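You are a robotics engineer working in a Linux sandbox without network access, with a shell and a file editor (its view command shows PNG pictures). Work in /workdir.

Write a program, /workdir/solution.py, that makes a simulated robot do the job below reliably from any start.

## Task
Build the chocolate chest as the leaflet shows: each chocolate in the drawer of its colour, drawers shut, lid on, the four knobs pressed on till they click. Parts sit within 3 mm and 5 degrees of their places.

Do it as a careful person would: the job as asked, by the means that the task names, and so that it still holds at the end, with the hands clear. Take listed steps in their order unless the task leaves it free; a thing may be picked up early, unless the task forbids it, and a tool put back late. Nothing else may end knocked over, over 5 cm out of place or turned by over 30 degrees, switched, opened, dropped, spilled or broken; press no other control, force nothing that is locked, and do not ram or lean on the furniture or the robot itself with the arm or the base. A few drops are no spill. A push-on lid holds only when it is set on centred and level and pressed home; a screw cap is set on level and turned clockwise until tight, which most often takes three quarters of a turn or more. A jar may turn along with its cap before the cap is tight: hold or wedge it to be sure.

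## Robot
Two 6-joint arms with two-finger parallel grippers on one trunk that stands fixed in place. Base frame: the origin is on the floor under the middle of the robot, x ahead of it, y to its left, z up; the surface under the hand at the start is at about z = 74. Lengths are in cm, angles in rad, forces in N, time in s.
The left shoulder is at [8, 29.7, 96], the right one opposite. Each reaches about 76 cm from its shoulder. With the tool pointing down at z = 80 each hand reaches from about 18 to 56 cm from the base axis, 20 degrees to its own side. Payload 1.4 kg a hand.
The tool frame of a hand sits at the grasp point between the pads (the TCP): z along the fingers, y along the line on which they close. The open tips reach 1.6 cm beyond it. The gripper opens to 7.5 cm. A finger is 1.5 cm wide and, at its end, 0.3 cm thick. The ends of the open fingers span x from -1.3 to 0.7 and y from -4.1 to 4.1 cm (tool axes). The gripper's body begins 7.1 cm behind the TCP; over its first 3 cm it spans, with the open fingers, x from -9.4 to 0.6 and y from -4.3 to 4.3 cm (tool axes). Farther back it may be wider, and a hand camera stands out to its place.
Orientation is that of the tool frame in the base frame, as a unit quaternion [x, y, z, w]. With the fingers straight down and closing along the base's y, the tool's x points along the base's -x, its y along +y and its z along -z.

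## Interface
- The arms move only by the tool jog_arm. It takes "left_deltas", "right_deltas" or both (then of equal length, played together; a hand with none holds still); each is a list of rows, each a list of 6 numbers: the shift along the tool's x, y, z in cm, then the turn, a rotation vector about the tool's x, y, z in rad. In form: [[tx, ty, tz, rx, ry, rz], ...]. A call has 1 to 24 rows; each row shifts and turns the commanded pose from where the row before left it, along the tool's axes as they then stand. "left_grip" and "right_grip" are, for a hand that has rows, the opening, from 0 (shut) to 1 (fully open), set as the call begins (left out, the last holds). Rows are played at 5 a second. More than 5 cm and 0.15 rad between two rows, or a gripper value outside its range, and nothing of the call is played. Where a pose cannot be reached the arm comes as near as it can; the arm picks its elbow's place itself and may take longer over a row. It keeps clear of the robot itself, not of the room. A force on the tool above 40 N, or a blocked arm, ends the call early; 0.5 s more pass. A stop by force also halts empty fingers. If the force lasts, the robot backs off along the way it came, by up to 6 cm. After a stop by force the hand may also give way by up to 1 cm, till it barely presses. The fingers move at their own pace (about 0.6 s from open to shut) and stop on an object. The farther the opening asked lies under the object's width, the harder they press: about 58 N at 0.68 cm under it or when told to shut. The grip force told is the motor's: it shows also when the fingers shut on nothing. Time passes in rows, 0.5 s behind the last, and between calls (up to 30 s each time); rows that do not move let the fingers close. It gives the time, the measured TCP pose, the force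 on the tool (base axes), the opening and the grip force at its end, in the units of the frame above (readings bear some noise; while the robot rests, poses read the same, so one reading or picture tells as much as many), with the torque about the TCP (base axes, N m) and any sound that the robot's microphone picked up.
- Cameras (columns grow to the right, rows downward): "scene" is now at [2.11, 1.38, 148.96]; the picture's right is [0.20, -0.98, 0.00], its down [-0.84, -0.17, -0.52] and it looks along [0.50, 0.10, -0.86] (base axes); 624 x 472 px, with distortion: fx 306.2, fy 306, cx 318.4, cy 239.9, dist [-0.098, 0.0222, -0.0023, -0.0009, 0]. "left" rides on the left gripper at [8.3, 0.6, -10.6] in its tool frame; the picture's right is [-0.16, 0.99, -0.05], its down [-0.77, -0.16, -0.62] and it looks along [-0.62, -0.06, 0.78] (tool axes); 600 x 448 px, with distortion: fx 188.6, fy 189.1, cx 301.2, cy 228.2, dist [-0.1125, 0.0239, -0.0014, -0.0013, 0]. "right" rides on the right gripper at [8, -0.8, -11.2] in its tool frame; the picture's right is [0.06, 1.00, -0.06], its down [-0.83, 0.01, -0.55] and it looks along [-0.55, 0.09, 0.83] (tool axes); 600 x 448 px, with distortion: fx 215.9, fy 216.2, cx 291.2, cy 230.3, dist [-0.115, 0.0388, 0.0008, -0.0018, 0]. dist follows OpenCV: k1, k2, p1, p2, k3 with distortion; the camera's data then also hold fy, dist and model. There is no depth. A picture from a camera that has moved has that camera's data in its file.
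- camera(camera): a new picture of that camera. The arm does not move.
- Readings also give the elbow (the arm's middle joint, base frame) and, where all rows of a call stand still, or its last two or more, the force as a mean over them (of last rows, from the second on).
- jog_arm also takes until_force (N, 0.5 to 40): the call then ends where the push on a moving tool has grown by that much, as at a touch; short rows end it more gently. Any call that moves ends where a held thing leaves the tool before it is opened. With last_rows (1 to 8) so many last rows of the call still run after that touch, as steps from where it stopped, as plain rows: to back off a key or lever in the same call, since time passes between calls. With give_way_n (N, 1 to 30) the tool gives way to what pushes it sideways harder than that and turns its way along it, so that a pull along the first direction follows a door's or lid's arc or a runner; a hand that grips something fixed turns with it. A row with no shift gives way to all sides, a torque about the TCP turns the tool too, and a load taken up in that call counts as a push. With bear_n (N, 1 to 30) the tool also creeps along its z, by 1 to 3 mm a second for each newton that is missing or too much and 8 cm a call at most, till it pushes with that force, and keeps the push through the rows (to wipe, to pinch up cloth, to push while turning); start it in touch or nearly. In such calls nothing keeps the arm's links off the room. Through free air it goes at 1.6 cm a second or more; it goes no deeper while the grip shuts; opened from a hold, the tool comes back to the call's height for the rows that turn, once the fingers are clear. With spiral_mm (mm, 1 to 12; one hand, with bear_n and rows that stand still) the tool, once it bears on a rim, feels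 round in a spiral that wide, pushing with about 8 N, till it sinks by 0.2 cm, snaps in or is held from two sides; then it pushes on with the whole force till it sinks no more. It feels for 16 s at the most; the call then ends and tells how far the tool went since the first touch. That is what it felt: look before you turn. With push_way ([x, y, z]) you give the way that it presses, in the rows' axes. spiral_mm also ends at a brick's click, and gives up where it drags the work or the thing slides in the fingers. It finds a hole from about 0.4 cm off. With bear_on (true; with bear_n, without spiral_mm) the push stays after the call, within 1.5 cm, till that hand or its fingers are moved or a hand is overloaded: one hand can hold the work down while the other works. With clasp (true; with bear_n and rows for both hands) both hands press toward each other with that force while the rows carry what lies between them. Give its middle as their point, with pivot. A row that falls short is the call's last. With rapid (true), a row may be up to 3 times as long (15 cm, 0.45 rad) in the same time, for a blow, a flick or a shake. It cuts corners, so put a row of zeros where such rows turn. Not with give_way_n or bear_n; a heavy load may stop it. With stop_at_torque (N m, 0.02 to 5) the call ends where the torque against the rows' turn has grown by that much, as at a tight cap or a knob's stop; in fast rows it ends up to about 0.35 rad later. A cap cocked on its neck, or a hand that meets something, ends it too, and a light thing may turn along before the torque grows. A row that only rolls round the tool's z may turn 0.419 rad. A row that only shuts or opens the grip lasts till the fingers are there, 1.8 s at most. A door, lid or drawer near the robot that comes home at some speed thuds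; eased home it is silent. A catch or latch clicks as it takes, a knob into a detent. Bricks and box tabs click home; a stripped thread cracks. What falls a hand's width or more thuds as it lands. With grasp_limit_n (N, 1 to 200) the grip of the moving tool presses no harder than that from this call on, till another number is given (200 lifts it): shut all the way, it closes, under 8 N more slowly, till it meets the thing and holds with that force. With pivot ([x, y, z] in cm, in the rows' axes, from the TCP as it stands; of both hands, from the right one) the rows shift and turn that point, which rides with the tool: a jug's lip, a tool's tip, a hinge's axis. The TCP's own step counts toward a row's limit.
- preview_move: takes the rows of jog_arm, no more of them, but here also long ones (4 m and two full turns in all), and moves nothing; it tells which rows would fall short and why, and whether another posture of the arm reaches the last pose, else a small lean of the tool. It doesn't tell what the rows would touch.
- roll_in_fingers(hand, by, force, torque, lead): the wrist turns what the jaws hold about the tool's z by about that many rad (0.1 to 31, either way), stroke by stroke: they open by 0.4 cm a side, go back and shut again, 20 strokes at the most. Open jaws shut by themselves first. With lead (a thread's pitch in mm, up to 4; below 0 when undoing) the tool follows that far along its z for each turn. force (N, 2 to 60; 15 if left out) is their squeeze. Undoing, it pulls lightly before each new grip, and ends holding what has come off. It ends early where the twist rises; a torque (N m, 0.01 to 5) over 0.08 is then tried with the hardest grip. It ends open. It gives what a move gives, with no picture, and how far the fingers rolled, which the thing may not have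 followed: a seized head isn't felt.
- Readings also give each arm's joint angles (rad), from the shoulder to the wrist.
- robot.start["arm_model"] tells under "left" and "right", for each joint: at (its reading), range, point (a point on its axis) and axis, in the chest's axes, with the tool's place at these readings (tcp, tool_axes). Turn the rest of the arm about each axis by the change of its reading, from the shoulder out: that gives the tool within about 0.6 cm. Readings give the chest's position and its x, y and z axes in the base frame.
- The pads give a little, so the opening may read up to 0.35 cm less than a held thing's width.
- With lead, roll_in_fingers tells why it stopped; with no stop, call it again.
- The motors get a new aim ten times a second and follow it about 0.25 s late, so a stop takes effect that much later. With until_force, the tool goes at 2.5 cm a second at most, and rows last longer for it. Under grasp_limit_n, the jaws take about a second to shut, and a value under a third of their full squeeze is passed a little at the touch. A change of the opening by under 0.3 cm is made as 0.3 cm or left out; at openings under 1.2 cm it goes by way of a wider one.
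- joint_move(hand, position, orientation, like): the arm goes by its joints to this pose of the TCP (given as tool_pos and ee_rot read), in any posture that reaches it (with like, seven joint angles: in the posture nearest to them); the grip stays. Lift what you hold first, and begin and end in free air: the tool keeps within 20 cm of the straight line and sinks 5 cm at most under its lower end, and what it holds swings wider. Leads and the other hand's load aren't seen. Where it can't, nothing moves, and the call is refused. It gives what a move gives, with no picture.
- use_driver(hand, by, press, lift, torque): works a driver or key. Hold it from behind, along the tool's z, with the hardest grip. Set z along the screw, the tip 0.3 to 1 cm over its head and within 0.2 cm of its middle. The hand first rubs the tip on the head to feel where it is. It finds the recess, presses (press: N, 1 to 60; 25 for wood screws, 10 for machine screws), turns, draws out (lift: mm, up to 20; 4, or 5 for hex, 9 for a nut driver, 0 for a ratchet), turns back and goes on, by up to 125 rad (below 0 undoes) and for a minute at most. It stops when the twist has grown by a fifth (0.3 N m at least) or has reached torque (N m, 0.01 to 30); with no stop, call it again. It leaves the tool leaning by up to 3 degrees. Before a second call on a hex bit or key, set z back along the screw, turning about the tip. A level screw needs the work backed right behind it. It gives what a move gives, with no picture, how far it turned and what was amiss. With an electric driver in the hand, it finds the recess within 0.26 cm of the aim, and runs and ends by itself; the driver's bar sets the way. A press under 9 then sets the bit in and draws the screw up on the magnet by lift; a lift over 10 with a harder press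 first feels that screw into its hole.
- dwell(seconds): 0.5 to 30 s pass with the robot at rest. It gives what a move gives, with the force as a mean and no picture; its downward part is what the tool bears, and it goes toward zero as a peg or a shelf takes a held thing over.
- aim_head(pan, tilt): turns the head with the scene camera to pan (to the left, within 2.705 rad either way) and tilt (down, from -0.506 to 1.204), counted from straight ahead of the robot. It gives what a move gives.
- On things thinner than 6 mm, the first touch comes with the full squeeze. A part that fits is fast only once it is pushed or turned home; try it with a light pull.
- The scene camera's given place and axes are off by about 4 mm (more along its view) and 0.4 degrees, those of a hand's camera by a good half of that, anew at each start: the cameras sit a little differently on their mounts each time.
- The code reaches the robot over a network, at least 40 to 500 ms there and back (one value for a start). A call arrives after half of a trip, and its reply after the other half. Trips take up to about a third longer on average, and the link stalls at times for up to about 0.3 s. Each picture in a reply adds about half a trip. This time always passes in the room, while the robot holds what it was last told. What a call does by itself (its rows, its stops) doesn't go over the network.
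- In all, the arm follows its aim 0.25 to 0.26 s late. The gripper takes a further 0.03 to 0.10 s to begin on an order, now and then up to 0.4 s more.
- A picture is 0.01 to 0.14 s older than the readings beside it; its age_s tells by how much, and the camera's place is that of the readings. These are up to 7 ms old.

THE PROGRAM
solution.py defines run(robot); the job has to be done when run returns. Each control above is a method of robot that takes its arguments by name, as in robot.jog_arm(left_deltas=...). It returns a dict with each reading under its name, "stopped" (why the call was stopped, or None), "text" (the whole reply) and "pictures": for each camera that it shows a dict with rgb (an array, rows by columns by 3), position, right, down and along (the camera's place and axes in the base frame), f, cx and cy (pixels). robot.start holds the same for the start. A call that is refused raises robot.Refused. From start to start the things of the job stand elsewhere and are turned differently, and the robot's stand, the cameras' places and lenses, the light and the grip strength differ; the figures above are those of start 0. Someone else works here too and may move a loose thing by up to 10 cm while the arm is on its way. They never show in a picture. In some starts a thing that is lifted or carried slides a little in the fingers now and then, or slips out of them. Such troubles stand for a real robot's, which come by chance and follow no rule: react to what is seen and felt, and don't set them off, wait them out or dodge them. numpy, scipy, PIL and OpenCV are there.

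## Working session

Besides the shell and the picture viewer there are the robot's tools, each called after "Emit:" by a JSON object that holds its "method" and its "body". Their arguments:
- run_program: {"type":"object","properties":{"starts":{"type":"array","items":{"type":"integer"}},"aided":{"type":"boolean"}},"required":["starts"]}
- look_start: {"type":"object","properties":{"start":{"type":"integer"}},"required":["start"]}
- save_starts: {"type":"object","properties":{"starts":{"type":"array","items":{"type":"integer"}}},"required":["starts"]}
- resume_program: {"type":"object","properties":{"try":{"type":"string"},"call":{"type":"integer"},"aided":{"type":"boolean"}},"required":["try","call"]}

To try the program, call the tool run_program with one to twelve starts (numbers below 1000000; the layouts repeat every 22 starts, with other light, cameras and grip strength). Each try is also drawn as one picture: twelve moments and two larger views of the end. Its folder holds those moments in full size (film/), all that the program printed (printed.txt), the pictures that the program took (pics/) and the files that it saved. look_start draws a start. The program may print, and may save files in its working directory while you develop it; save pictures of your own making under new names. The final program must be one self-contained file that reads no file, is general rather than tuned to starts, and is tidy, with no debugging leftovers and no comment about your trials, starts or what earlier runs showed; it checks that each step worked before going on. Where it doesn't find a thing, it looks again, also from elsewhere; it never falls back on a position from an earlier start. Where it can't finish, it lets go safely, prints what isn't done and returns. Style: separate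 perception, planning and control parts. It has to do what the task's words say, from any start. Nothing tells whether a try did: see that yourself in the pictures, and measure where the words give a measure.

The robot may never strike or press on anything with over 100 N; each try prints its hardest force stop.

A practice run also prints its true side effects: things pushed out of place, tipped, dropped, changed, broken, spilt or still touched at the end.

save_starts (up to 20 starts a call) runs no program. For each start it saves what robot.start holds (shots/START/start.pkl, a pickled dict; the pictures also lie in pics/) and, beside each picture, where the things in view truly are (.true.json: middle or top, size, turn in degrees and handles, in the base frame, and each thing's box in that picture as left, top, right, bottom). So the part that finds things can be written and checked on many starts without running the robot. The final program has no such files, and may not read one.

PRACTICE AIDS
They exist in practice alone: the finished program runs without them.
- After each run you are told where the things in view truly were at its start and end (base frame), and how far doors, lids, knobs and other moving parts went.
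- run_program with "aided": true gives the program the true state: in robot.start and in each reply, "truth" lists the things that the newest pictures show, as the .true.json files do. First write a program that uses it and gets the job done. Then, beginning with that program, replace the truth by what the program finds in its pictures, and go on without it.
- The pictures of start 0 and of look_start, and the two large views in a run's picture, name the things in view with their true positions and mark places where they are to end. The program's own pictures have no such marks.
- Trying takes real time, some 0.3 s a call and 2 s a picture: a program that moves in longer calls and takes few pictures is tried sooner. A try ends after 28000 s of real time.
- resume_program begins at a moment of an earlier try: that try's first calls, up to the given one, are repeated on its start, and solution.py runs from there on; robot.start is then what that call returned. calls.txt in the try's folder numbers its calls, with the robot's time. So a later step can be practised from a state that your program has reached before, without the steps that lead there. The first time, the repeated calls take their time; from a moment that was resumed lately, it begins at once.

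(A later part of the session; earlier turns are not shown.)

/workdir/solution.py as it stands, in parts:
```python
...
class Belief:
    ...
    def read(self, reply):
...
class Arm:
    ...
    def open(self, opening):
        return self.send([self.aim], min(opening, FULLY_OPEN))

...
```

```bash
cd /workdir && cat tools/build.sh && tools/build.sh && wc -l solution.py && python3 -c "import ast;ast.parse(open('solution.py').read())" && md5sum solution.py && ls runs | tail -5 && df -h /workdir | tail -1
```

```text
#!/bin/sh
cd /workdir; mkdir -p ck
if [ -n "$1" ]; then (echo 'import os;os.environ["OPENBLAS_NUM_THREADS"]="1"'; cat src/*.py dev/aid.py dev/hooks.py dev/$1.py) > solution.py; else cat src/*.py > solution.py; fi
python3 -m py_compile solution.py && wc -l solution.py
3315 solution.py
3315 solution.py
046dc15333183f7c49e9807bb3d2da5c  solution.py
107_start1105
107_start1106
107_start1107
107_start1108
107_start1119
/dev/vda        252G   12G   70G  15% /
```

```bash
cd /workdir && wc -l src/*.py && cat src/a_geometry.py src/b_solids.py src/c_models.py
```

```text
   219 src/a_geometry.py
    98 src/b_solids.py
   133 src/c_models.py
   258 src/d_picture.py
   223 src/e_belief.py
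   311 src/f_tracker.py
   358 src/g_search.py
   471 src/h_planning.py
   137 src/i_ways.py
   297 src/j_control.py
   449 src/k_skills.py
   190 src/l_fitting.py
   171 src/m_job.py
  3315 total
"""Build the chocolate chest with two soft arms.

After geometry and the parts' models come perception (where things are), planning (how to grasp
and move them) and control (how to make the arms do so). Skills join these three, and the job
calls the skills in the leaflet's order. Lengths are in cm, angles in rad unless a name or note
says degrees, and poses are 4 x 4 matrices.
"""
import itertools
import math
from collections import Counter, namedtuple
from contextlib import suppress
from functools import cached_property, lru_cache
from types import SimpleNamespace

import cv2
import numpy as np
from scipy.spatial import ConvexHull, KDTree
from scipy.spatial.transform import Rotation

cv2.setNumThreads(1)

# =============================================================================
# Geometry and arm kinematics
# =============================================================================

X, Y, Z = np.eye(3)
QUARTER = math.pi / 2
rad = math.radians
norm = np.linalg.norm


def rot_x(a):
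    c, s = math.cos(a), math.sin(a)
    return np.array([[1, 0, 0], [0, c, -s], [0, s, c]])


def rot_y(a):
    c, s = math.cos(a), math.sin(a)
    return np.array([[c, 0, s], [0, 1, 0], [-s, 0, c]])


def rot_z(a):
    c, s = math.cos(a), math.sin(a)
    return np.array([[c, -s, 0], [s, c, 0], [0, 0, 1]])


def skew(v):
    return np.array([[0, -v[2], v[1]], [v[2], 0, -v[0]], [-v[1], v[0], 0]])


def rot_exp(v):
    angle = norm(v)
    if angle < 1e-9:
        return np.eye(3) + skew(v)
    k = skew(np.asarray(v) / angle)
    return np.eye(3) + math.sin(angle) * k + (1 - math.cos(angle)) * k @ k


def rot_log(R):
    v = np.array([R[2, 1] - R[1, 2], R[0, 2] - R[2, 0], R[1, 0] - R[0, 1]]) / 2
    sin, cos = norm(v), (np.trace(R) - 1) / 2
    if sin < 1e-6:
        return v if cos > 0 else cv2.Rodrigues(np.ascontiguousarray(R))[0].ravel()
    return v * math.atan2(sin, cos) / sin


def pose(p=(0, 0, 0), R=None):
    T = np.eye(4)
    T[:3, 3] = p
    if R is not None:
        T[:3, :3] = R
    return T


def inv(T):
    return pose(-T[:3, 3] @ T[:3, :3], T[:3, :3].T)


def apply(T, points):
    return np.asarray(points) @ T[:3, :3].T + T[:3, 3]


def shifted(T, offset):
    return pose(T[:3, 3] + offset, T[:3, :3])


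def twist(d):
    """The pose that shifts by d[:3] and turns by the rotation vector d[3:]."""
    return pose(d[:3], rot_exp(d[3:]))


def screw(d):
    """The pose that the twist d leads to if shift and turn go on together."""
    k = skew(d[3:])
    return pose((np.eye(3) + k / 2 + k @ k / 6) @ d[:3], rot_exp(d[3:]))


def untwist(T):
    return np.concatenate([T[:3, 3], rot_log(T[:3, :3])])


def adjoint(T):
    """Carries a small twist from the frame T into the frame that T is given in."""
    A = np.zeros((6, 6))
    A[:3, :3] = A[3:, 3:] = T[:3, :3]
    A[:3, 3:] = skew(T[:3, 3]) @ T[:3, :3]
    return A


def separation(A, B):
    """Distance and angle between two poses."""
    d = untwist(inv(A) @ B)
    return norm(d[:3]), norm(d[3:])


def straight(A, B, step, turn=0.12):
    """Poses on the straight way from A (left out) to B."""
    d = untwist(inv(A) @ B)
    count = int(max(norm(d[:3]) / step, norm(d[3:]) / turn)) + 1
    return [A @ twist(d * (i + 1) / count) for i in range(count)]


def yaw_of(T):
    return math.atan2(T[1, 0], T[0, 0])


def tilt_of(T):
    return math.acos(min(1.0, max(-1.0, T[2, 2])))


def unit(v):
    return v / np.maximum(norm(v, axis=-1, keepdims=True), 1e-12)


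HANDS = ("left", "right")
ARM_BASE = {"left": np.array([6.0, 30.0, 96.0]), "right": np.array([6.0, -30.0, 96.0])}
TOOL_DOWN = np.diag([-1.0, 1.0, -1.0])
WRIST_IN_TOOL = np.array([-4.4, 0.0, -16.63])
SHOULDER_OFFSET, UPPER_ARM, FOREARM, WRIST_DROP = 2.0, 26.4, np.array([24.5, 0.0, 6.0]), 7.4
JOINT_LOW = np.array([-2.5, -1.536, -1.536, -3.106, -1.536, -2.059])
JOINT_HIGH = np.array([2.5, 2.059, 1.483, -0.035, 1.536, 2.059])


def other(hand):
    return HANDS[1 - HANDS.index(hand)]


def chain(hand, q):
    """The tool pose, and a point and the axis of each joint."""
    R0 = rot_z(q[0])
    shoulder = ARM_BASE[hand] + R0[:, 0] * SHOULDER_OFFSET
    elbow = shoulder + R0 @ rot_y(q[1])[:, 2] * UPPER_ARM
    knuckle = elbow + R0 @ rot_y(q[1] + q[2]) @ FOREARM
    R3 = R0 @ rot_y(q[1] + q[2] + q[3])
    wrist = knuckle - R3[:, 2] * WRIST_DROP
    R = R3 @ rot_x(q[4]) @ rot_z(q[5]) @ TOOL_DOWN
    points = np.array([ARM_BASE[hand], shoulder, elbow, knuckle, wrist, wrist])
    axes = np.array([Z, R0[:, 1], R0[:, 1], R0[:, 1], R3[:, 0], -R[:, 2]])
    return pose(wrist - R @ WRIST_IN_TOOL, R), points, axes


def forward(hand, q):
    return chain(hand, q)[0]


def jacobian(hand, q):
    """Shift and turn of the TCP (base axes) for a turn of each joint."""
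    T, points, axes = chain(hand, q)
    return np.vstack([np.cross(axes, T[:3, 3] - points).T, axes.T])


def read_joints(hand, reply):
    """The six joint angles, counted alike for both arms and refined by the finer tool reading."""
    sign, angles = -1 if hand == "left" else 1, reply[hand + "_joint angles"]
    q = np.array([sign * angles[0], angles[1], angles[3] - QUARTER, angles[4] - QUARTER,
                  sign * (QUARTER - angles[5]), -sign * angles[6]])
    T, told = forward(hand, q), Rotation.from_quat(reply[hand + "_ee_rot"]).as_matrix()
    weights = np.array([0.05] * 3 + [0.8] * 3)
    error = np.r_[reply[hand + "_tool_pos"] - T[:3, 3], rot_log(told @ T[:3, :3].T)] * weights
    J = jacobian(hand, q) * weights[:, None]
    return q + np.linalg.solve(J.T @ J + np.eye(6), J.T @ error)


def gravity_torques(hand, q):
    """The load of the arm's own weight on each joint, in N m."""
    T, p, axes = chain(hand, q)
    centres = np.vstack([(p[:4] + p[1:5]) / 2, p[4], apply(T, (-3.5, 0, -10))])
    weights = np.outer([0, 12.8, 9.8, 4.4, 3.9, 7.8], -Z)
    return np.array([np.cross(centres[j:] - p[j], weights[j:]).sum(axis=0) @ axes[j]
                     for j in range(6)]) / 100


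def inverse(hand, T, margin=0.0):
    """Joint angles for a tool pose, or None if they are not `margin` inside their ranges."""
    w = T[:3, 3] + T[:3, :3] @ WRIST_IN_TOOL - ARM_BASE[hand]
    q0 = math.atan2(w[1], w[0])
    M = rot_z(-q0) @ T[:3, :3] @ TOOL_DOWN
    pitch = math.atan2(M[0, 2], M[2, 2])
    x = math.hypot(w[0], w[1]) - SHOULDER_OFFSET + WRIST_DROP * math.sin(pitch)
    z = w[2] + WRIST_DROP * math.cos(pitch)
    fore = math.hypot(FOREARM[0], FOREARM[2])
    cos = (x * x + z * z - UPPER_ARM ** 2 - fore ** 2) / (2 * UPPER_ARM * fore)
    if abs(cos) > 1:
        return None
    bend = math.acos(cos)
    q1 = math.atan2(x, z) - math.atan2(fore * math.sin(bend), UPPER_ARM + fore * cos)
    q2 = bend - math.pi / 2 + math.atan2(FOREARM[2], FOREARM[0])
    q = np.array([q0, q1, q2, pitch - q1 - q2, math.asin(min(1.0, max(-1.0, -M[1, 2]))),
                  math.atan2(M[1, 0], M[1, 1])])
    return q if joint_room(q) > margin else None


def joint_room(q):
    return min((q - JOINT_LOW).min(), (JOINT_HIGH - q).min())


def tool_axes(heading, pitch=0.0, roll=0.0):
    """Fingers down, camera looking toward `heading`; `pitch` swings the fingers ahead."""
    return rot_z(heading) @ rot_x(roll) @ rot_y(-pitch) @ TOOL_DOWN


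# =============================================================================
# Models: every thing is a set of coloured convex solids
# =============================================================================

COLOURS = ("table", "white", "pink", "gold", "red", "green", "blue", "purple", "wood", "black",
           "unknown")
COLOUR = {name: i for i, name in enumerate(COLOURS)}
FLAVOURS = ("red", "green", "blue", "purple")
MAX_PLANES = 14


def solid(colour, corners, planes, edges=(), is_round=False, traced=True):
    padding = np.tile([0.0, 0.0, 0.0, -1e3], (MAX_PLANES - len(planes), 1))
    return SimpleNamespace(colour=COLOUR[colour], corners=corners, edges=edges, is_round=is_round,
                           planes=np.vstack([planes, padding]), traced=traced)


def box(colour, xs, ys, zs, traced=True):
    spans = np.sort(np.array([xs, ys, zs], float), axis=1)
    corners = np.array(list(itertools.product(*spans)))
    planes = np.vstack([np.c_[-np.eye(3), spans[:, 0]], np.c_[np.eye(3), -spans[:, 1]]])
    edges = [(i, i | bit) for bit in (4, 2, 1) for i in range(8) if not i & bit]
    return solid(colour, corners, planes, edges, traced=traced)


def turned(colour, profile, frame=np.eye(4), traced=True):
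    """A convex body of revolution about the frame's z; `profile` lists (radius, height)."""
    angles = np.arange(32) * math.pi / 16
    circle = np.c_[np.cos(angles), np.sin(angles), 0 * angles]
    corners = np.vstack([circle * r + Z * h for r, h in profile])
    normals = np.vstack([circle[::4], unit(circle[2::8] + Z), Z, -Z]) @ frame[:3, :3].T
    corners = apply(frame, corners)
    planes = np.c_[normals, -(corners @ normals.T).max(axis=0)]
    return solid(colour, corners, planes, is_round=True, traced=traced)


def hull(colour, corners, traced=False):
    corners = np.array(corners, float)
    shell = ConvexHull(corners)
    faces = np.unique(shell.equations.round(5), axis=0)
    on_face = abs(corners @ faces[:, :3].T + faces[:, 3]) < 1e-3
    edges = [(i, j) for i, j in itertools.combinations(range(len(corners)), 2)
             if (on_face[i] & on_face[j]).sum() > 1]
    return solid(colour, corners, faces, edges, traced=traced)


class Shape:
    """Solids packed into arrays, with points strewn along their edges."""

    def __init__(self, solids, step=0.35):
        self.solids = solids
        self.planes = np.array([s.planes for s in solids])
        self.colours = np.array([s.colour for s in solids])
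        self.traced = np.array([s.traced for s in solids])
        self.is_round = np.array([s.is_round for s in solids])
        self.boxes = np.array([list(itertools.product(*zip(s.corners.min(0), s.corners.max(0))))
                               for s in solids])
        self.low, self.high = self.boxes.min(axis=(0, 1)), self.boxes.max(axis=(0, 1))
        self.middle, self.radius = (self.low + self.high) / 2, norm(self.high - self.low) / 2
        rows = [np.zeros((0, 7))]
        for index, s in enumerate(solids):
            for i, j in s.edges:
                span = s.corners[j] - s.corners[i]
                count = int(norm(span) / step)
                rows.append(np.tile([*s.corners[i], *unit(span), index], (count, 1)))
                rows[-1][:, :3] += np.outer(np.arange(count) + 0.5, span) / max(count, 1)
        rows = np.vstack(rows)
        self.points, self.tangents, self.owner = rows[:, :3], rows[:, 3:6], rows[:, 6].astype(int)
        skin = np.vstack([s.corners[::1 + s.is_round] for s in solids] + [self.points])
        self.skin = skin[np.sort(np.unique((skin / 0.13).round(), axis=0, return_index=True)[1])]


def moved_planes(planes, T, scale=1.0):
    normals = planes[..., :3] @ T[:3, :3].T
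    return np.concatenate([normals, (planes[..., 3] * scale - normals @ T[:3, 3])[..., None]], -1)


def joined(pieces):
    """One shape made of several, each given with its pose."""
    if len(pieces) == 1:
        return pieces[0][0]
    return Shape([SimpleNamespace(**{**vars(s), "corners": apply(T, s.corners),
                                     "planes": moved_planes(s.planes, T)})
                  for shape, T in pieces for s in shape.solids])


def gap_between(a, b, limit):
    """The distance between two bodies, up to `limit`; below 0 where they overlap."""
    for (first, T, scale), (second, U, size) in ((a, b), (b, a)):
        points = apply(inv(U) @ T, first.skin * scale) / size
        reach = max(limit, 0) / size
        points = points[((points > second.low - reach) & (points < second.high + reach)).all(axis=1)]
        if len(points):
            depth = second.planes[..., :3] @ points.T + second.planes[..., 3:]
            limit = min(limit, depth.max(axis=1).min() * size)
    return limit


# The parts at scale 1. Each has its origin in the middle of its foot and its front toward -y.

def carcass_solids():
    side, wall, front, back, floor, rail, ledge, top = 6.15, 6.47, -3.38, 3.5, 0.79, 1.45, 4.24, 9.04
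    solids = [box("white", (-7.49, 7.49), (-4.62, 4.62), (0, floor)),
              box("pink", (-wall, wall), (back, 3.82), (floor, top)),
              box("white", (-0.39, 0.39), (front, -3.14), (floor, rail))]
    for s in (-1, 1):
        solids += [box("pink", (s * side, s * wall), (front, back), (floor, top)),
                   box("white", (s * 5.9, s * side), (front, back), (floor, ledge), traced=False),
                   box("pink", (s * 5.93, s * side), (front, -3.13), (ledge, 8.6), traced=False),
                   box("white", (s * 0.18, s * 0.39), (-3.14, back), (floor, rail)),
                   box("white", (s * 0.18, s * 0.39), (2.7, back), (rail, ledge))]
        solids += [box("white", (s * wall, s * (wall + 0.015)), (y, y + 1.25), (floor, top - 0.01))
                   for y in -2.79 + 2.367 * np.arange(3)]
    return solids + [box("white", (x, x + 1.25), (3.82, 3.835), (floor, top - 0.01))
                     for x in -5.56 + 2.467 * np.arange(5)]


def drawer_solids(colour):
    return [box(colour, (-2.666, 2.666), (-3.385, -3.065), (0, 3.29)),
            box(colour, (-2.666, 2.666), (3.185, 3.385), (0, 3.29)),
            box(colour, (-2.666, -2.46), (-3.065, 3.185), (0, 3.29)),
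            box(colour, (2.46, 2.666), (-3.065, 3.185), (0, 3.29)),
            box(colour, (-2.46, 2.46), (-3.065, 3.185), (0, 0.3), traced=False),
            turned("gold", [(0.2, 0), (0.2, 0.25), (0.2, 0.5)], PEG),
            turned(colour, [(1.73, 0.3), (1.73, 1.01)], pose((0, 0.06, 0)), traced=False)]


def shelf_solids():
    return [box("white", (-6.08, 6.08), (-3.21, 3.21), (0, 0.26)),
            box("white", (-0.36, 0.36), (-3.21, 3.21), (0.26, 3.8)),
            box("white", (-6.08, -5.87), (-3.21, 3.21), (0.26, 3.8)),
            box("white", (5.87, 6.08), (-3.21, 3.21), (0.26, 3.8))]


def lid_solids():
    return [box("pink", (-6.86, 6.86), (-4.0, 4.0), (0, 1.1)),
            box("gold", (-6.87, 6.87), (-0.7, 0.7), (0, 1.11)),
            box("gold", (-0.7, 0.7), (-4.01, 4.01), (0, 1.11)),
            turned("gold", [(2.2, 1.1), (2.2, 2.2), (1.5, 3.1)], traced=False)]


def stand_solids():
    return [box("wood", (-2.0, 2.0), (-4.5, 4.5), (MAT, STAND_FLOOR)),
            box("wood", (-0.5, -0.2), (-3.8, 3.8), (STAND_FLOOR, 1.8), traced=False),
            box("wood", (0.2, 0.5), (-3.8, 3.8), (STAND_FLOOR, 1.8), traced=False)]


@lru_cache(maxsize=None)
def shape_of(kind, flavour=None):
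    if kind == "drawer":
        return Shape(drawer_solids(flavour))
    if kind == "chocolate":
        return Shape([turned(flavour, [(1.33, 0), (1.36, 0.75), (1.36, 1.5), (1.19, 1.89),
                                       (0.76, 2.17), (0.1, 2.27)])])
    if kind == "knob":
        return Shape([turned("gold", [(0.73, 0), (0.733, 0.43), (0.73, 0.86)]),
                      turned("gold", [(0.85, 0.86), (0.853, 1.27), (0.85, 1.68), (0.47, 1.79),
                                      (0.05, 1.84)])])
    if kind == "divider":
        return Shape([box("gold", (-0.14, 0.14), (-3.22, 3.22), (0, 3.44))])
    return Shape({"carcass": carcass_solids, "shelf": shelf_solids, "lid": lid_solids,
                  "stand": stand_solids}[kind]())


MAIN_COLOUR = {"carcass": "pink", "lid": "pink", "shelf": "white"}
BACK_WALL = 3.83
STAND_FLOOR = 0.65
MAT = 0.09
PEG = pose((0, -3.385, 1.69), rot_x(math.pi / 2))
CUP = pose((0, 0.06, 0.3))
CUP_DEPTH = 0.71
SEATS = {"divider": pose((0, 0.18, 0.79)), "shelf": pose((0, 0.18, 4.24)),
         "lid": pose((0, 0.22, 8.2))}
BAYS = [pose((x, 0.08, z)) for z in (0.79, 4.5) for x in (-3.13, 3.13)]

# The ways in which a part can lie on the table other than upright.
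UPRIGHT = np.eye(3)
TIPPED = {"carcass": [rot_x(rad(-95.5)), rot_x(rad(98.5)), rot_y(rad(97)), rot_y(rad(-97))],
          "drawer": [rot_x(-QUARTER), rot_y(QUARTER), rot_y(-QUARTER), rot_y(math.pi)],
          "shelf": [rot_x(QUARTER), rot_y(QUARTER), rot_x(math.pi)],
          "divider": [rot_y(QUARTER)],
          "chocolate": [rot_x(QUARTER), rot_x(math.pi)],
          "knob": [rot_x(QUARTER), rot_x(math.pi)],
          "lid": [], "stand": []}

# The robot. A finger is given by cuts across it: z, its span in x, and its thickness at both edges.

PAD_MIDDLE = -0.05
FINGER_TIP = 1.6
FINGER_CUTS = ((FINGER_TIP, -0.62, 0.5, 0.2, 0.26), (-1.2, -2.6, 0.55, 0.45, 0.82),
               (-4.8, -5.6, 0.6, 1.6, 2.33), (-7.1, -9.2, 0.6, 2.4, 2.5))


def finger_solids(gap, side):
    rings = [[(x, PAD_MIDDLE + side * (gap / 2 + y), z)
              for x, thick in ((x0, t0), (x1, t1)) for y in (0, thick)]
             for z, x0, x1, t0, t1 in FINGER_CUTS]
    return [hull("black", lower + upper, traced=i == 0)
            for i, (lower, upper) in enumerate(zip(rings, rings[1:]))]


@lru_cache(maxsize=None)
def gripper_shape(gap):
    return Shape(finger_solids(gap, -1) + finger_solids(gap, 1) + [
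        box("black", (-9.4, 0.8), (-4.6, 4.6), (-10.1, -6.6), traced=False),
        box("black", (-9.3, -6.5), (-4.6, 4.6), (-6.6, -5.3), traced=False),
        box("black", (-8.2, -0.6), (-3.8, 3.8), (-20, -10.1), traced=False)])


@lru_cache(maxsize=None)
def link_shape(length, radius):
    profile = [(radius, z) for z in np.linspace(-3.5, length + 3.5, 4)]
    return Shape([turned("unknown", profile, traced=False)])


CAMERA_CUT = ((-1.1, -0.1), (-1.1, -1.0), (-0.2, -3.3), (1.7, -3.3), (1.7, -0.1))
CAMERA_SHAPE = Shape([hull("black", [(x, y, z) for x in (-1.7, 1.7) for y, z in CAMERA_CUT],
                           traced=False)], 1.0)
MOUNTING_BOARD = (Shape([box("unknown", (-20, 16.8), (-52, 52), (70, 84.8))] + [
    box("unknown", (-2, 12), (y - 6, y + 6), (84, 101)) for y in (-30, 30)], 3.0), np.eye(4), 1)


def link_poses(hand, q):
    """The arm's links, and the motor that stands out at the wrist, as cylinders with poses."""
    _, (_, shoulder, elbow, knuckle, wrist, _), axes = chain(hand, q)
    for start, span, radius in ((shoulder, elbow - shoulder, 5.0), (elbow, knuckle - elbow, 5.5),
                                (knuckle, wrist - knuckle, 5.5), (wrist, 7 * axes[4], 4.0)):
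        R = rot_z(math.atan2(span[1], span[0])) @ rot_y(math.acos(unit(span)[2]))
        yield link_shape(round(norm(span)), radius), pose(start, R)
```

```bash
cd /workdir && cat src/m_job.py
```

```text
# =============================================================================
# The job
# =============================================================================

Step = namedtuple("Step", "part parent seat way")
TRIES = 10
OTHER_GAZES = (dict(pan=0.15, tilt=0.65), dict(pan=0.6, tilt=0.8), dict(pan=-0.25, tilt=0.8))


class Builder(Fitter):
    def __init__(self, robot):
        super().__init__(robot)
        self.steps, self.divider_kept = [], False

    def prepare(self):
        """Read the leaflet, find the parts and learn the errors of both arms."""
        for hand in HANDS:
            self.arms[hand].sweep([PARKED[hand]])
        self.steps = self.leaflet_steps(self.read_order())
        self.survey()
        for hand in HANDS:
            self.calibrate(self.use(hand))
        for part in self.belief.parts:
            with suppress(Trouble):
                self.locate(part, untouched=True)

    def read_order(self):
        votes = Counter()
        for gaze in (OVERVIEW, *OTHER_GAZES):
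            self.link.call("aim_head", **gaze)
            votes.update(read_leaflet(self.view("scene")))
            (order, best), (_, second) = votes.most_common(2)
            if best > 1.15 * second:
                self.link.call("aim_head", **OVERVIEW)
                return order
        raise Trouble("the leaflet cannot be read")

    def leaflet_steps(self, order):
        """What the leaflet shows, in its order; `order` gives each bay's colour."""
        def frame_step(part):
            return Step(part, self.carcass, SEATS[part.kind], WAYS_IN[part.kind])

        def row_steps(bays, way):
            drawers = [Step(self.drawers[order[bay]], self.carcass, BAYS[bay], way) for bay in bays]
            return drawers + [Step(self.chocolates[order[bay]], self.drawers[order[bay]], CUP,
                                   WAYS_IN["chocolate"]) for bay in bays]

        return [frame_step(self.divider), *row_steps((1, 0), WAYS_IN["lower drawer"]),
                frame_step(self.shelf), *row_steps((3, 2), WAYS_IN["upper drawer"]),
                frame_step(self.lid),
                *(Step(knob, self.drawers[order[bay]], PEG, WAYS_IN["knob"])
                  for knob, bay in zip(self.knobs, (1, 0, 3, 2)))]

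    def next_move(self, wanted):
        """The part that has to be moved before the building can go on, and its places; or None."""
        belief, chest = self.belief, self.carcass
        self.locate(chest)
        if self.home is None:
            self.home = plan_home(belief, chest, self.table)
        self.home[2, 3] = belief.table
        is_open = self.lid.parent is not chest
        if is_open and not lies_upright(belief, chest):
            return chest, self.stations(chest)
        astray = is_open and (np.array(separation(belief.pose(chest), self.home)) > (2.5, 0.2)).any()
        place, margin = (self.home, 2.0) if astray else (belief.pose(chest), 1.0)
        for part in in_the_way(belief, chest, place, margin):
            if part is not self.stand and (astray or part is not wanted):
                return part, self.stations(part)
        return (chest, [(self.home, 0)]) if astray else None

    def make_room(self, wanted):
        """Have the chest stand at its building place, with nothing but `wanted` near its front."""
        for _ in self.belief.parts:
            move = self.next_move(wanted)
            if move is None:
                return
            if move[0] is self.carcass:
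                self.doubt_seats()
            self.move(*move)
            self.survey()
        raise Trouble("there is no room to build")

    def fit(self, step):
        part = step.part
        self.locate(part)
        self.make_room(part)
        for earlier in self.steps[:[s.part for s in self.steps].index(part)]:
            if not self.sits(earlier):
                self.fit(earlier)
        if part is self.divider and part.parent is None and abs(self.belief.pose(part)[2, 0]) > 0.75:
            self.hold_out(part)
        if part.kind == "drawer" and part.parent is None:
            self.stand_up(part)
        if not (self.sits(step) or step.way.push and part.parent is step.parent):
            self.insert(step)
        if step.way.push:
            self.push_home(step)
        if part.kind == "chocolate" and not self.sits(step):
            self.belief.lose(part)
            self.locate(part)
        if not self.sits(step):
            part.tumbled = part.kind == "chocolate"
            raise Trouble(f"the {part.name} does not sit right")

    def check_front(self):
        """Look at the finished chest, and put right what has moved."""
        arm, chest = self.use("left"), self.carcass
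        lookout = pose((0, -8.5, 10.5), tool_axes(QUARTER, rad(35)))
        self.go_to_chest(arm, self.belief.pose(chest) @ lookout, FULLY_OPEN)
        self.watch(arm, self.lid, *self.drawers.values())
        for step in self.steps:
            if step.part.kind in ("drawer", "lid") and not self.sits(step):
                self.fit(step)

    def take_stock(self):
        """Empty the hands and see anew where everything is.

        The divider cannot stand by itself, so it gets a second chance in the hand.
        """
        for arm in self.arms.values():
            if arm.holding() is self.divider:
                self.divider_kept = not self.divider_kept
                if self.divider_kept:
                    continue
            if arm.holding():
                self.failed_grasps.append((arm.hand, arm.grasp))
                self.put_aside(arm)
        self.survey()
        for part in self.belief.parts:
            if part.tumbled:
                self.locate(part)

    def persist(self, action, *arguments):
        """Try again after a setback, or after a picture that the fitting could make nothing of."""
        self.failed_grasps.clear()
        for _ in range(TRIES):
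            try:
                if self.steps:
                    self.take_stock()
                return action(*arguments)
            except (Trouble, ValueError, ArithmeticError, cv2.error) as trouble:
                print(f"Setback: {trouble}.")
        raise Trouble("too many setbacks in one step")

    def build(self):
        self.persist(self.prepare)
        for step in self.steps:
            self.persist(self.fit, step)
        self.persist(self.check_front)

    def clear_hands(self):
        for arm in self.arms.values():
            with suppress(Trouble):
                if arm.holding():
                    self.put_aside(arm)
        with suppress(Trouble):
            self.park()


def run(robot):
    builder = Builder(robot)
    try:
        builder.build()
        print("The chest is built.")
    except Trouble as trouble:
        missing = [step.part.name for step in builder.steps if not builder.sits(step)]
        print(f"Stopped: {trouble}. Not done: {', '.join(missing) or 'the checks'}.")
    finally:
        builder.clear_hands()
```

```bash
cd /workdir && cat src/k_skills.py
```

```text
# =============================================================================
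# Skills 1: looking and searching
# =============================================================================

OVERVIEW = dict(pan=0.25, tilt=0.95)
SEARCH_GRID = ((55, 10), (55, 35), (50, 55), (32, 48), (28, 15), (35, -18), (55, -18))


class Observer:
    def __init__(self, robot):
        self.link, self.belief = Link(robot), Belief(robot.start)
        self.lenses = {hand: Lens(robot.start["pictures"][hand]) for hand in HANDS}
        self.arms = {hand: Arm(self.link, self.belief, hand) for hand in HANDS}
        add = self.belief.add_part
        self.carcass, self.lid, self.shelf = add("carcass"), add("lid"), add("shelf")
        self.drawers = {flavour: add("drawer", flavour) for flavour in FLAVOURS}
        self.stand, self.divider = add("stand"), add("divider")
        self.chocolates = {flavour: add("chocolate", flavour) for flavour in FLAVOURS}
        self.knobs = [add("knob") for _ in BAYS]
        self.belief.put(self.divider, self.stand, pose(Z * STAND_FLOOR), np.zeros(6))
        self.table = None

    def park(self, hands=HANDS):
        for hand in hands:
            if abs(self.arms[hand].q - PARKED[hand]).max() > 0.1:
                self.arms[hand].travel(PARKED[hand])

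    def use(self, hand):
        self.park([other(hand)])
        return self.arms[hand]

    def view(self, camera):
        shot = self.link.call("camera", camera=camera)["pictures"][camera]
        if camera not in self.lenses:
            self.lenses[camera] = Lens(shot)
        return View(self.belief, camera, self.lenses[camera], shot)

    def look(self, arm, *focus):
        """Take a picture with a hand. If nothing is where it should be, the hand itself is off."""
        view = self.view(arm.hand)
        track(view, focus)
        loose = [part for part in view.fits if part.parent is None]
        if sum(map(view.denies, loose)) > 1 and not any(map(view.confirms, loose)):
            self.belief.loosen((arm.hand, "drift"), JOINT_DRIFT * 8)
            track(view, focus)
        return view

    def look_at(self, point, distance, *focus, hand=None, **wishes):
        """Look at a point with the given or else the nearer hand; with the other if need be."""
        first = hand or min(HANDS, key=lambda name: norm(point - ARM_BASE[name]))
        for name in (first, other(first)):
            arm = self.use(name)
            q = plan_view(self.belief, name, point, distance, room_needed=1.5, **wishes)
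            if q is not None and not arm.holding() and arm.travel(q, FULLY_OPEN):
                break
        return self.look(arm, *focus)

    def inspect(self, part, **wishes):
        middle = apply(self.belief.pose(part), part.shape.middle)
        return self.look_at(middle, 19 + part.shape.radius, *part.lineage(), **wishes)

    def survey(self):
        """Look over the whole table from the head: what has moved, and what is missing?"""
        belief = self.belief
        self.park()
        belief.loosen("scene", HEAD_DOUBT * 0.3)
        view = self.view("scene")
        if self.table is None:
            self.table = table_outline(view)
            belief.walls.append(side_wall(self.table))
        loose = [part for part in belief.located() if part.parent is None]
        track(view, loose)
        covers = [belief.pose(part) for part in belief.parts
                  if part.tumbled and not part.located and not part.is_round]
        for part in loose:
            if (view.denies(part) and view.fits[part].shown > 0.8 and view.fits[part].fill < 0.55
                    and all(norm((T - belief.pose(part))[:2, 3]) > 12 for T in covers)):
                part.located = False
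        for part in belief.parts:
            is_empty_stand = part is self.stand and self.divider.parent is not part
            if not (part.located or part.tumbled or is_empty_stand):
                find(view, part, self.table)
        belief.clutter = clutter(view, self.table)
        return view

    def calibrate(self, arm):
        """Look at the large parts from unlike postures, which shows the arm's own errors."""
        belief, seen = self.belief, []
        ahead = np.array([42, ARM_BASE[arm.hand][1] / 2])
        targets = sorted((part for part in belief.located() if part.shape.radius > 4),
                         key=lambda part: norm(belief.pose(part)[:2, 3] - ahead) - 4 * part.shape.radius)
        for distance, room_needed in ((30, 7), (26, 5), (22, 3.5), (20, 3), (20, 3)):
            for part in targets:
                middle = apply(belief.pose(part), Z * part.shape.high[2] * 0.8)
                q = plan_view(belief, arm.hand, middle, distance, seen, room_needed)
                if q is not None:
                    seen.append(q)
                    arm.travel(q, FULLY_OPEN)
                    view = self.view(arm.hand)
                    track_fingers(view)
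                    track(view)
                    break

    def is_in_slot(self):
        """Whether the divider stands in its stand; from one side alone it might be leaning on it."""
        sides = self.belief.pose(self.stand)[:3, 1::-1].T
        views = (self.inspect(self.stand, along=side) for side in sides)
        return all(view.confirms(self.stand) and view.fits[self.stand].fill > 0.78 for view in views)

    def is_in_haunt(self, part):
        """Look whether a lost part is in the seat that it came from or was going to."""
        haunt, part.haunt = part.haunt, None
        if haunt is None or not haunt[0].root().located:
            return False
        self.belief.put(part, *haunt, ANY_WAY * 0.1)
        if part is self.divider:
            part.tumbled = not self.is_in_slot()
        else:
            view = self.inspect(part, along=Z if part.kind == "chocolate" else None)
            if view.confirms(part) or track_part(view, part, 2.0 if part.kind == "drawer" else 0.7):
                part.tumbled = (part.kind == "chocolate"
                                and spot_in_drawer(view, part, part.parent) is None)
        if part.tumbled:
            self.belief.lose(part)
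        return part.located

    def likely_spots(self, part, view):
        """Where to look closely for a part that the head's view has not made out."""
        belief, last = self.belief, self.belief.pose(part)[:2, 3]
        patches = sightings(view, part, joined(belief.pieces(part)), view.bodies().values(), self.table)
        spots = [spot for pixel in patches if (spot := on_level(view, pixel, 1.0))[0] < 78]
        if part.is_round and part.tumbled and self.lid.parent is None:
            spots += [apply(belief.pose(drawer), 2 * Z) for drawer in self.drawers.values()]
        behind_chest = belief.pose(self.carcass)[:2, 3] + (9, 0)
        spots.append(np.append(last if part.tumbled else behind_chest, belief.table + 1))
        spots = sorted(spots, key=lambda spot: norm(spot[:2] - last) or 8)[:6]
        return spots + [np.append(spot, belief.table + 1) for spot in SEARCH_GRID]

    def locate(self, part, untouched=False):
        """Look for a part till it is found: from the head, then closely from two sides."""
        part = part.root()
        if part.located or self.is_in_haunt(part):
            return
        view = self.survey()
        if part.located:
            return
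        for spot in self.likely_spots(part, view):
            part.tumbled = not untouched
            view = self.look_at(spot, 23 + part.shape.radius, along=Z)
            if part.tumbled and find_in_drawers(view, part):
                return
            if make_out(view, part, self.table, spot):
                mouth = self.belief.pose(part)[:3, 2] if part.kind == "drawer" else None
                view = self.inspect(part, hand=view.name, unlike=[self.arms[view.name].q], along=mouth)
                if make_out(view, part, self.table) or not view.denies(part):
                    return
                part.located = False
        if part is self.divider.parent is self.stand:
            part.tumbled = False
            self.belief.lose(self.divider)
        raise Trouble(f"the {part.name} is not to be seen")


# =============================================================================
# Skills 2: picking up, setting down and changing the grasp
# =============================================================================

SQUEEZE = {("drawer", "sides"): 6, ("divider", "faces"): 6, ("lid", "round"): 20,
           ("shelf", "middle"): 30}
FINGER_END = np.array([-0.1, PAD_MIDDLE, FINGER_TIP - 0.25])
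HANDOVER = pose((37, 16, 21), rot_z(rad(65)))


def is_frail(part, grasp):
    """Chocolate keeps a dent, and card buckles between its edges."""
    return part.kind == "chocolate" or grasp.style in ("ends", "edges") and part.kind != "knob"


class Worker(Observer):
    def __init__(self, robot):
        super().__init__(robot)
        self.home, self.failed_grasps = None, []

    def go(self, arm, tool, opening=None):
        q = posture(self.belief, arm.hand, tool, 0.0)
        if q is None or not arm.travel(q, opening):
            raise Trouble(f"the {arm.hand} hand does not get to its place")

    def is_still_there(self, arm, part, may_step_aside):
        """Look at a part that is about to be grasped; from elsewhere, if something hides it."""
        sought = self.stand if part.parent is self.stand else part
        view = self.look(arm, sought, sought.root())
        track_fingers(view)
        if sought.parent is None and may_step_aside and not view.tells_of(sought):
            view = self.inspect(sought, hand=arm.hand)
            self.use(arm.hand)
        if sought.parent is None and view.tells_of(sought):
            if sought.tumbled or view.fits[sought].merit < 1.35:
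                make_out(view, sought, self.table)
        if view.denies(sought) and sought.parent not in HANDS:
            if view.fits[sought].support < 0.3 or view.fits[sought].fill < 0.7:
                self.belief.lose(part)
        return part.located

    def approach(self, arm, part, grasp):
        """Bring the open jaws round a part; False if it lies otherwise than planned for."""
        belief, planned = self.belief, self.belief.pose(part)

        def target():
            return belief.pose(part) @ tool_in_part(grasp, belief.scale)

        for distance in (7, 2.5):
            q = posture(belief, arm.hand, backed_off(target(), distance), 0.01)
            if q is not None:
                arm.travel(q, opening_for(grasp, belief.scale))
                if not self.is_still_there(arm, part, distance > 5):
                    self.failed_grasps.append((arm.hand, grasp))
                    raise Trouble(f"the {part.name} is not where it was")
                if ((np.array(separation(planned, belief.pose(part))) > (1.5, 0.25)).any()
                        or posture(belief, arm.hand, target(), 0.01) is None):
                    return False
        if separation(arm.tool, target())[0] > 5 or not any(
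                arm.trim(target(), tool_gauge(target(), tolerance)) for tolerance in (0.15, 0.35)):
            self.failed_grasps.append((arm.hand, grasp))
            arm.withdraw()
            raise Trouble(f"the hand does not get to the {part.name}")
        if grasp.press is not None:
            arm.glide([shifted(target(), belief.pose(part)[:3, :3] @ grasp.press)], step=0.2)
        return True

    def pick(self, arm, part, grasp):
        """Shut the jaws that stand round a part, and lift it; till then the grasp counts as failed."""
        belief, giver = self.belief, self.arms.get(part.parent)
        width, seated = grasp.width * belief.scale, isinstance(part.parent, Part)
        up = belief.pose(part)[:3, :3] @ grasp.lean[:, 2] if seated else Z
        self.failed_grasps.append((arm.hand, grasp))
        if is_frail(part, grasp):
            caught = arm.shut_lightly(width)
        else:
            arm.shut(SQUEEZE.get((part.kind, grasp.style), FULL_SQUEEZE))
            caught = arm.gap >= min(width - 0.28, 0.1)
        if not caught or abs(arm.gap + 0.08 - width) > (1.2 if part is self.lid else 0.4):
            arm.open(opening_for(grasp, belief.scale))
            arm.withdraw()
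            raise Trouble(f"the fingers have missed the {part.name}")
        part.haunt = (part.parent, part.local) if seated else None
        self.take_hold(arm, part, grasp)
        if giver:
            giver.open(FULLY_OPEN)
            giver.withdraw(-giver.tool[:3, 2])
        if grasp.style == "peg":
            arm.glide([shifted(arm.tool, belief.pose(part)[:3, :3] @ (0, -8, 0.6))], step=0.5)
        arm.lift(up)
        self.check_hold(arm, part, self.look(arm, part))
        self.failed_grasps.pop()

    def take_hold(self, arm, part, grasp):
        """The pads centre the part and lay its faces flat against them."""
        belief = self.belief
        belief.attach(part, arm.hand)
        belief.loosen(part, (0.06, 0.3, 0.06, 0.08, 0.02, 0.08))
        R = part.local[:3, :3]
        lever, closing = R @ grasp.point * belief.scale, R @ grasp.axes[:, 1]
        J = np.array([[*Y, *np.cross(lever, Y)], [0, 0, 0, *X], [0, 0, 0, *Z]])
        error = np.r_[PAD_MIDDLE - part.local[1, 3] - lever[1], np.cross(closing, Y)[::2]]
        flat = 0.025 if grasp.style in ("round", "ends", "edges") else 0.005
        information = np.diag(np.array([0.04, flat, flat]) ** -2)
        belief.update(belief.columns(part, J), information, information @ error)
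        arm.grasp = settled(grasp)

    def check_hold(self, arm, part, view):
        """The jaws tell little of a thin wall or of a light hold; then the picture decides."""
        width, light = arm.grasp.width * self.belief.scale, is_frail(part, arm.grasp)
        felt = arm.gap > min(0.45 * width, 1.0) and (arm.squeeze > 0.5 or not light)
        seen = (width < 0.25 or light) and not view.denies(part) and self.is_between_fingers(part)
        if not (felt or seen):
            self.belief.lose(part)
            arm.open(opening_for(arm.grasp, self.belief.scale))
            raise Trouble(f"the {part.name} is not in the hand")
        if view.denies(part) and view.fits[part].fill < 0.85 and not track_part(view, part, 1.5):
            raise Trouble(f"the {part.name} has shifted in the hand")
        if part.kind == "drawer" and part.local[1, :3] @ arm.grasp.axes[:, 1] < 0:
            raise Trouble(f"the {part.name} is the wrong way round")
        if not self.is_between_fingers(part):
            raise Trouble(f"the {part.name} is sliding out of the hand")

    def is_between_fingers(self, part):
        tips = apply(inv(part.local), FINGER_END) / self.belief.scale
        outside = norm(tips - np.clip(tips, part.shape.low, part.shape.high))
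        return outside < 0.35 + 0.5 * part.is_round

    def let_go(self, arm, part, parent, local, spare=None, way=None):
        self.belief.put(part, parent, local, (ON_TABLE if parent is None else ANY_WAY) * 0.12)
        part.tumbled = False
        arm.open(max(arm.gap, 0) + (spare or arm.grasp.spare))
        arm.withdraw(way)

    def set_down(self, arm, part, T):
        belief = self.belief
        for height in (2.0, 1.2, 0.6):
            q = posture(belief, arm.hand, shifted(T, Z * height) @ inv(part.local), 0.01)
            if q is not None and arm.travel(q):
                break
        else:
            raise Trouble(f"the {part.name} does not get to its place")
        view = self.look(arm, part)
        if view.denies(part):
            track_part(view, part, 1.5)
        above = shifted(T, Z * 0.4) @ inv(part.local)
        arm.trim(above, gauge(above, apply(T, part.shape.boxes[0]), np.eye(3), (0.3, 0.3, 0.12)))
        arm.glide([shifted(above, -Z * 0.5)], step=0.3)
        rest = come_to_rest(belief, part, belief.pose(part))
        unsure = part.tumbled and (part.is_round or part.kind == "drawer" and tilt_of(rest) < 0.15)
        self.let_go(arm, part, None, shifted(rest, -Z * belief.table))
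        part.tumbled, part.haunt = not lies_upright(belief, part), None
        part.glimpses = [[Guess(1.7, 0, rest, False)]]
        if unsure or self.look(arm, part).denies(part):
            belief.lose(part)
            self.locate(part)

    def ground(self, part):
        zone = work_zone(self.home, self.belief.scale)
        return FreeGround(self.belief, part, self.table, zone[:0] if part is self.carcass else zone)

    def stations(self, part):
        return self.ground(part).stations()

    def put_aside(self, arm):
        """Set a held part down: right below if there is room, else in a free place."""
        belief, part = self.belief, arm.holding()
        room, tool = Room(belief, arm.hand, {part: None}, False), inv(part.local)
        self.use(arm.hand)
        places = [come_to_rest(belief, part, belief.pose(part))] + [T for T, _ in self.stations(part)]
        lost = [belief.pose(gone) for gone in belief.parts if not gone.located]
        places.sort(key=lambda T: any(norm((T - last)[:2, 3]) < 11 for last in lost))
        for fall, T in itertools.product((0, 0.6, 1.2, 2.5), places):
            q = posture(belief, arm.hand, shifted(T, Z * (fall + 0.6)) @ tool, 0.03)
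            if q is not None and room.clearance(q, arm.gap + 2, [(part.shape, part.local)]) > 0.4:
                return self.set_down(arm, part, shifted(T, Z * fall))
        raise Trouble(f"there is no place for the {part.name}")

    def pull_out(self, drawer):
        """Take a drawer out of the chest by its peg; gives the arm."""
        arm = self.use("left")
        if not self.approach(arm, drawer, PEG_GRASP):
            raise Trouble(f"the {drawer.name} has been moved")
        self.pick(arm, drawer, PEG_GRASP)
        return arm

    def empty(self, drawer):
        """The fingers do not get round what lies loose in a drawer, so it is tipped out."""
        belief = self.belief
        if drawer.parent is self.carcass:
            arm = self.pull_out(drawer)
        else:
            arm = self.fetch(drawer, lambda _, g: 0 if (g.style, g.pitch) == ("sides", 42) else None)
        way = plan_tipping(belief, arm.hand, drawer, self.ground(drawer).spots()[:4])
        if way is None or not (arm.travel(way[0]) and arm.sweep(way[1:])):
            raise Trouble(f"the {drawer.name} cannot be tipped")
        shaken = way[-1] + np.eye(6)[0] * 0.06 * -np.sign(way[-1][4])
        arm.send((arm.steps(way[-1], shaken, 4.5) + arm.steps(shaken, way[-1], 4.5)) * 6)
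        for part in belief.family(drawer)[1:]:
            belief.lose(part)
        arm.sweep([q - np.eye(6)[1] * 0.06 for q in way[::-1]])
        self.put_aside(arm)

    def draw_out(self, part):
        """A part that cannot be grasped is looked at anew; if that has been done, it is shifted."""
        stroke = part.tumbled and plan_stroke(self.belief, part)
        if stroke:
            hand, first, last = stroke
            arm, down = self.use(hand), -Z * lies_flat(self.belief, part)
            self.go(arm, shifted(first, Z), 0)
            self.look(arm, part)
            arm.glide([shifted(first, down * 0.8), shifted(last, down * (0.6 + part.local[2, 3]))])
            arm.withdraw(Z)
        self.belief.lose(part)

    def hold_out(self, plate):
        """A plate that lies flat is taken by its edges and held upright for the other hand."""
        belief = self.belief

        def end_cost(hand, grasp):
            square, sticks_out = abs(grasp.axes[0, 2]) > 0.99, grasp.point[1] * grasp.axes[1, 0] < -1
            return 0 if hand == "right" and square and sticks_out else None

        if plate.local[2, 3] > 0.5 and plan_stroke(belief, plate):
            self.draw_out(plate)
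        arm = self.fetch(plate, end_cost)
        plate.local = max(half_turns(belief, plate, plate.local), key=lambda T: T[2, 0] + T[0, 1])
        self.go(arm, shifted(HANDOVER, Z * belief.table) @ inv(plate.local))
        self.check_hold(arm, plate, self.look(arm, plate))

    def fetch(self, part, end_cost):
        """Get a part into a hand with a grasp that `end_cost` accepts; gives the arm."""
        belief = self.belief
        for _ in range(9):
            self.locate(part)
            if part.tumbled and part.parent in self.drawers.values():
                self.empty(part.parent)
                raise Trouble(f"the {part.name} had fallen into a drawer")
            holder = self.arms.get(part.parent)
            if holder and end_cost(holder.hand, holder.grasp) is not None:
                return self.use(holder.hand)
            if holder and part is not self.divider:
                self.put_aside(holder)
                continue
            if part.kind == "drawer" and part.facing < FACING_SURE and lies_upright(belief, part):
                self.inspect(part, along=belief.pose(part)[:3, 1])
            stands = part is not self.divider or not lies_upright(belief, part)
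            hands = [hand for hand in HANDS if not self.arms[hand].holding()]
            leg = plan_pick(belief, part, hands, end_cost, self.stations(part) if stands else [],
                            self.failed_grasps)
            if leg is None:
                if part.parent is None:
                    self.draw_out(part)
                raise Trouble(f"there is no way to grasp the {part.name}")
            hand, grasp, station = leg
            arm = self.arms[hand] if holder else self.use(hand)
            if self.approach(arm, part, grasp):
                self.pick(arm, part, grasp)
                if station is not None:
                    self.set_down(self.use(hand), part, station)
        raise Trouble(f"the {part.name} does not come to hand")

    def move(self, part, places):
        """Move a part over the table to the first of some places (pose, cost) that it can go to."""
        @lru_cache(maxsize=None)
        def room(hand, index):
            return Room(self.belief, hand, {part: places[index][0]}, False)

        def best_place(hand, grasp):
            for index, (T, toll) in enumerate(places):
                cost = grasp_cost(room(hand, index), grasp, T, 0.05 if part.parent == hand else 0.12)
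                if cost is not None:
                    return cost + toll, T
            return None, None

        arm = self.fetch(part, lambda hand, grasp: best_place(hand, grasp)[0])
        self.set_down(arm, part, best_place(arm.hand, arm.grasp)[1])

    def stand_up(self, drawer):
        """A fallen drawer may hide its open side, so it has to be seen upright before it is used."""
        if not lies_upright(self.belief, drawer):
            self.move(drawer, [place for place in self.stations(drawer) if tilt_of(place[0]) < 0.15])
        if not lies_upright(self.belief, drawer):
            raise Trouble(f"the {drawer.name} does not stand upright")
```

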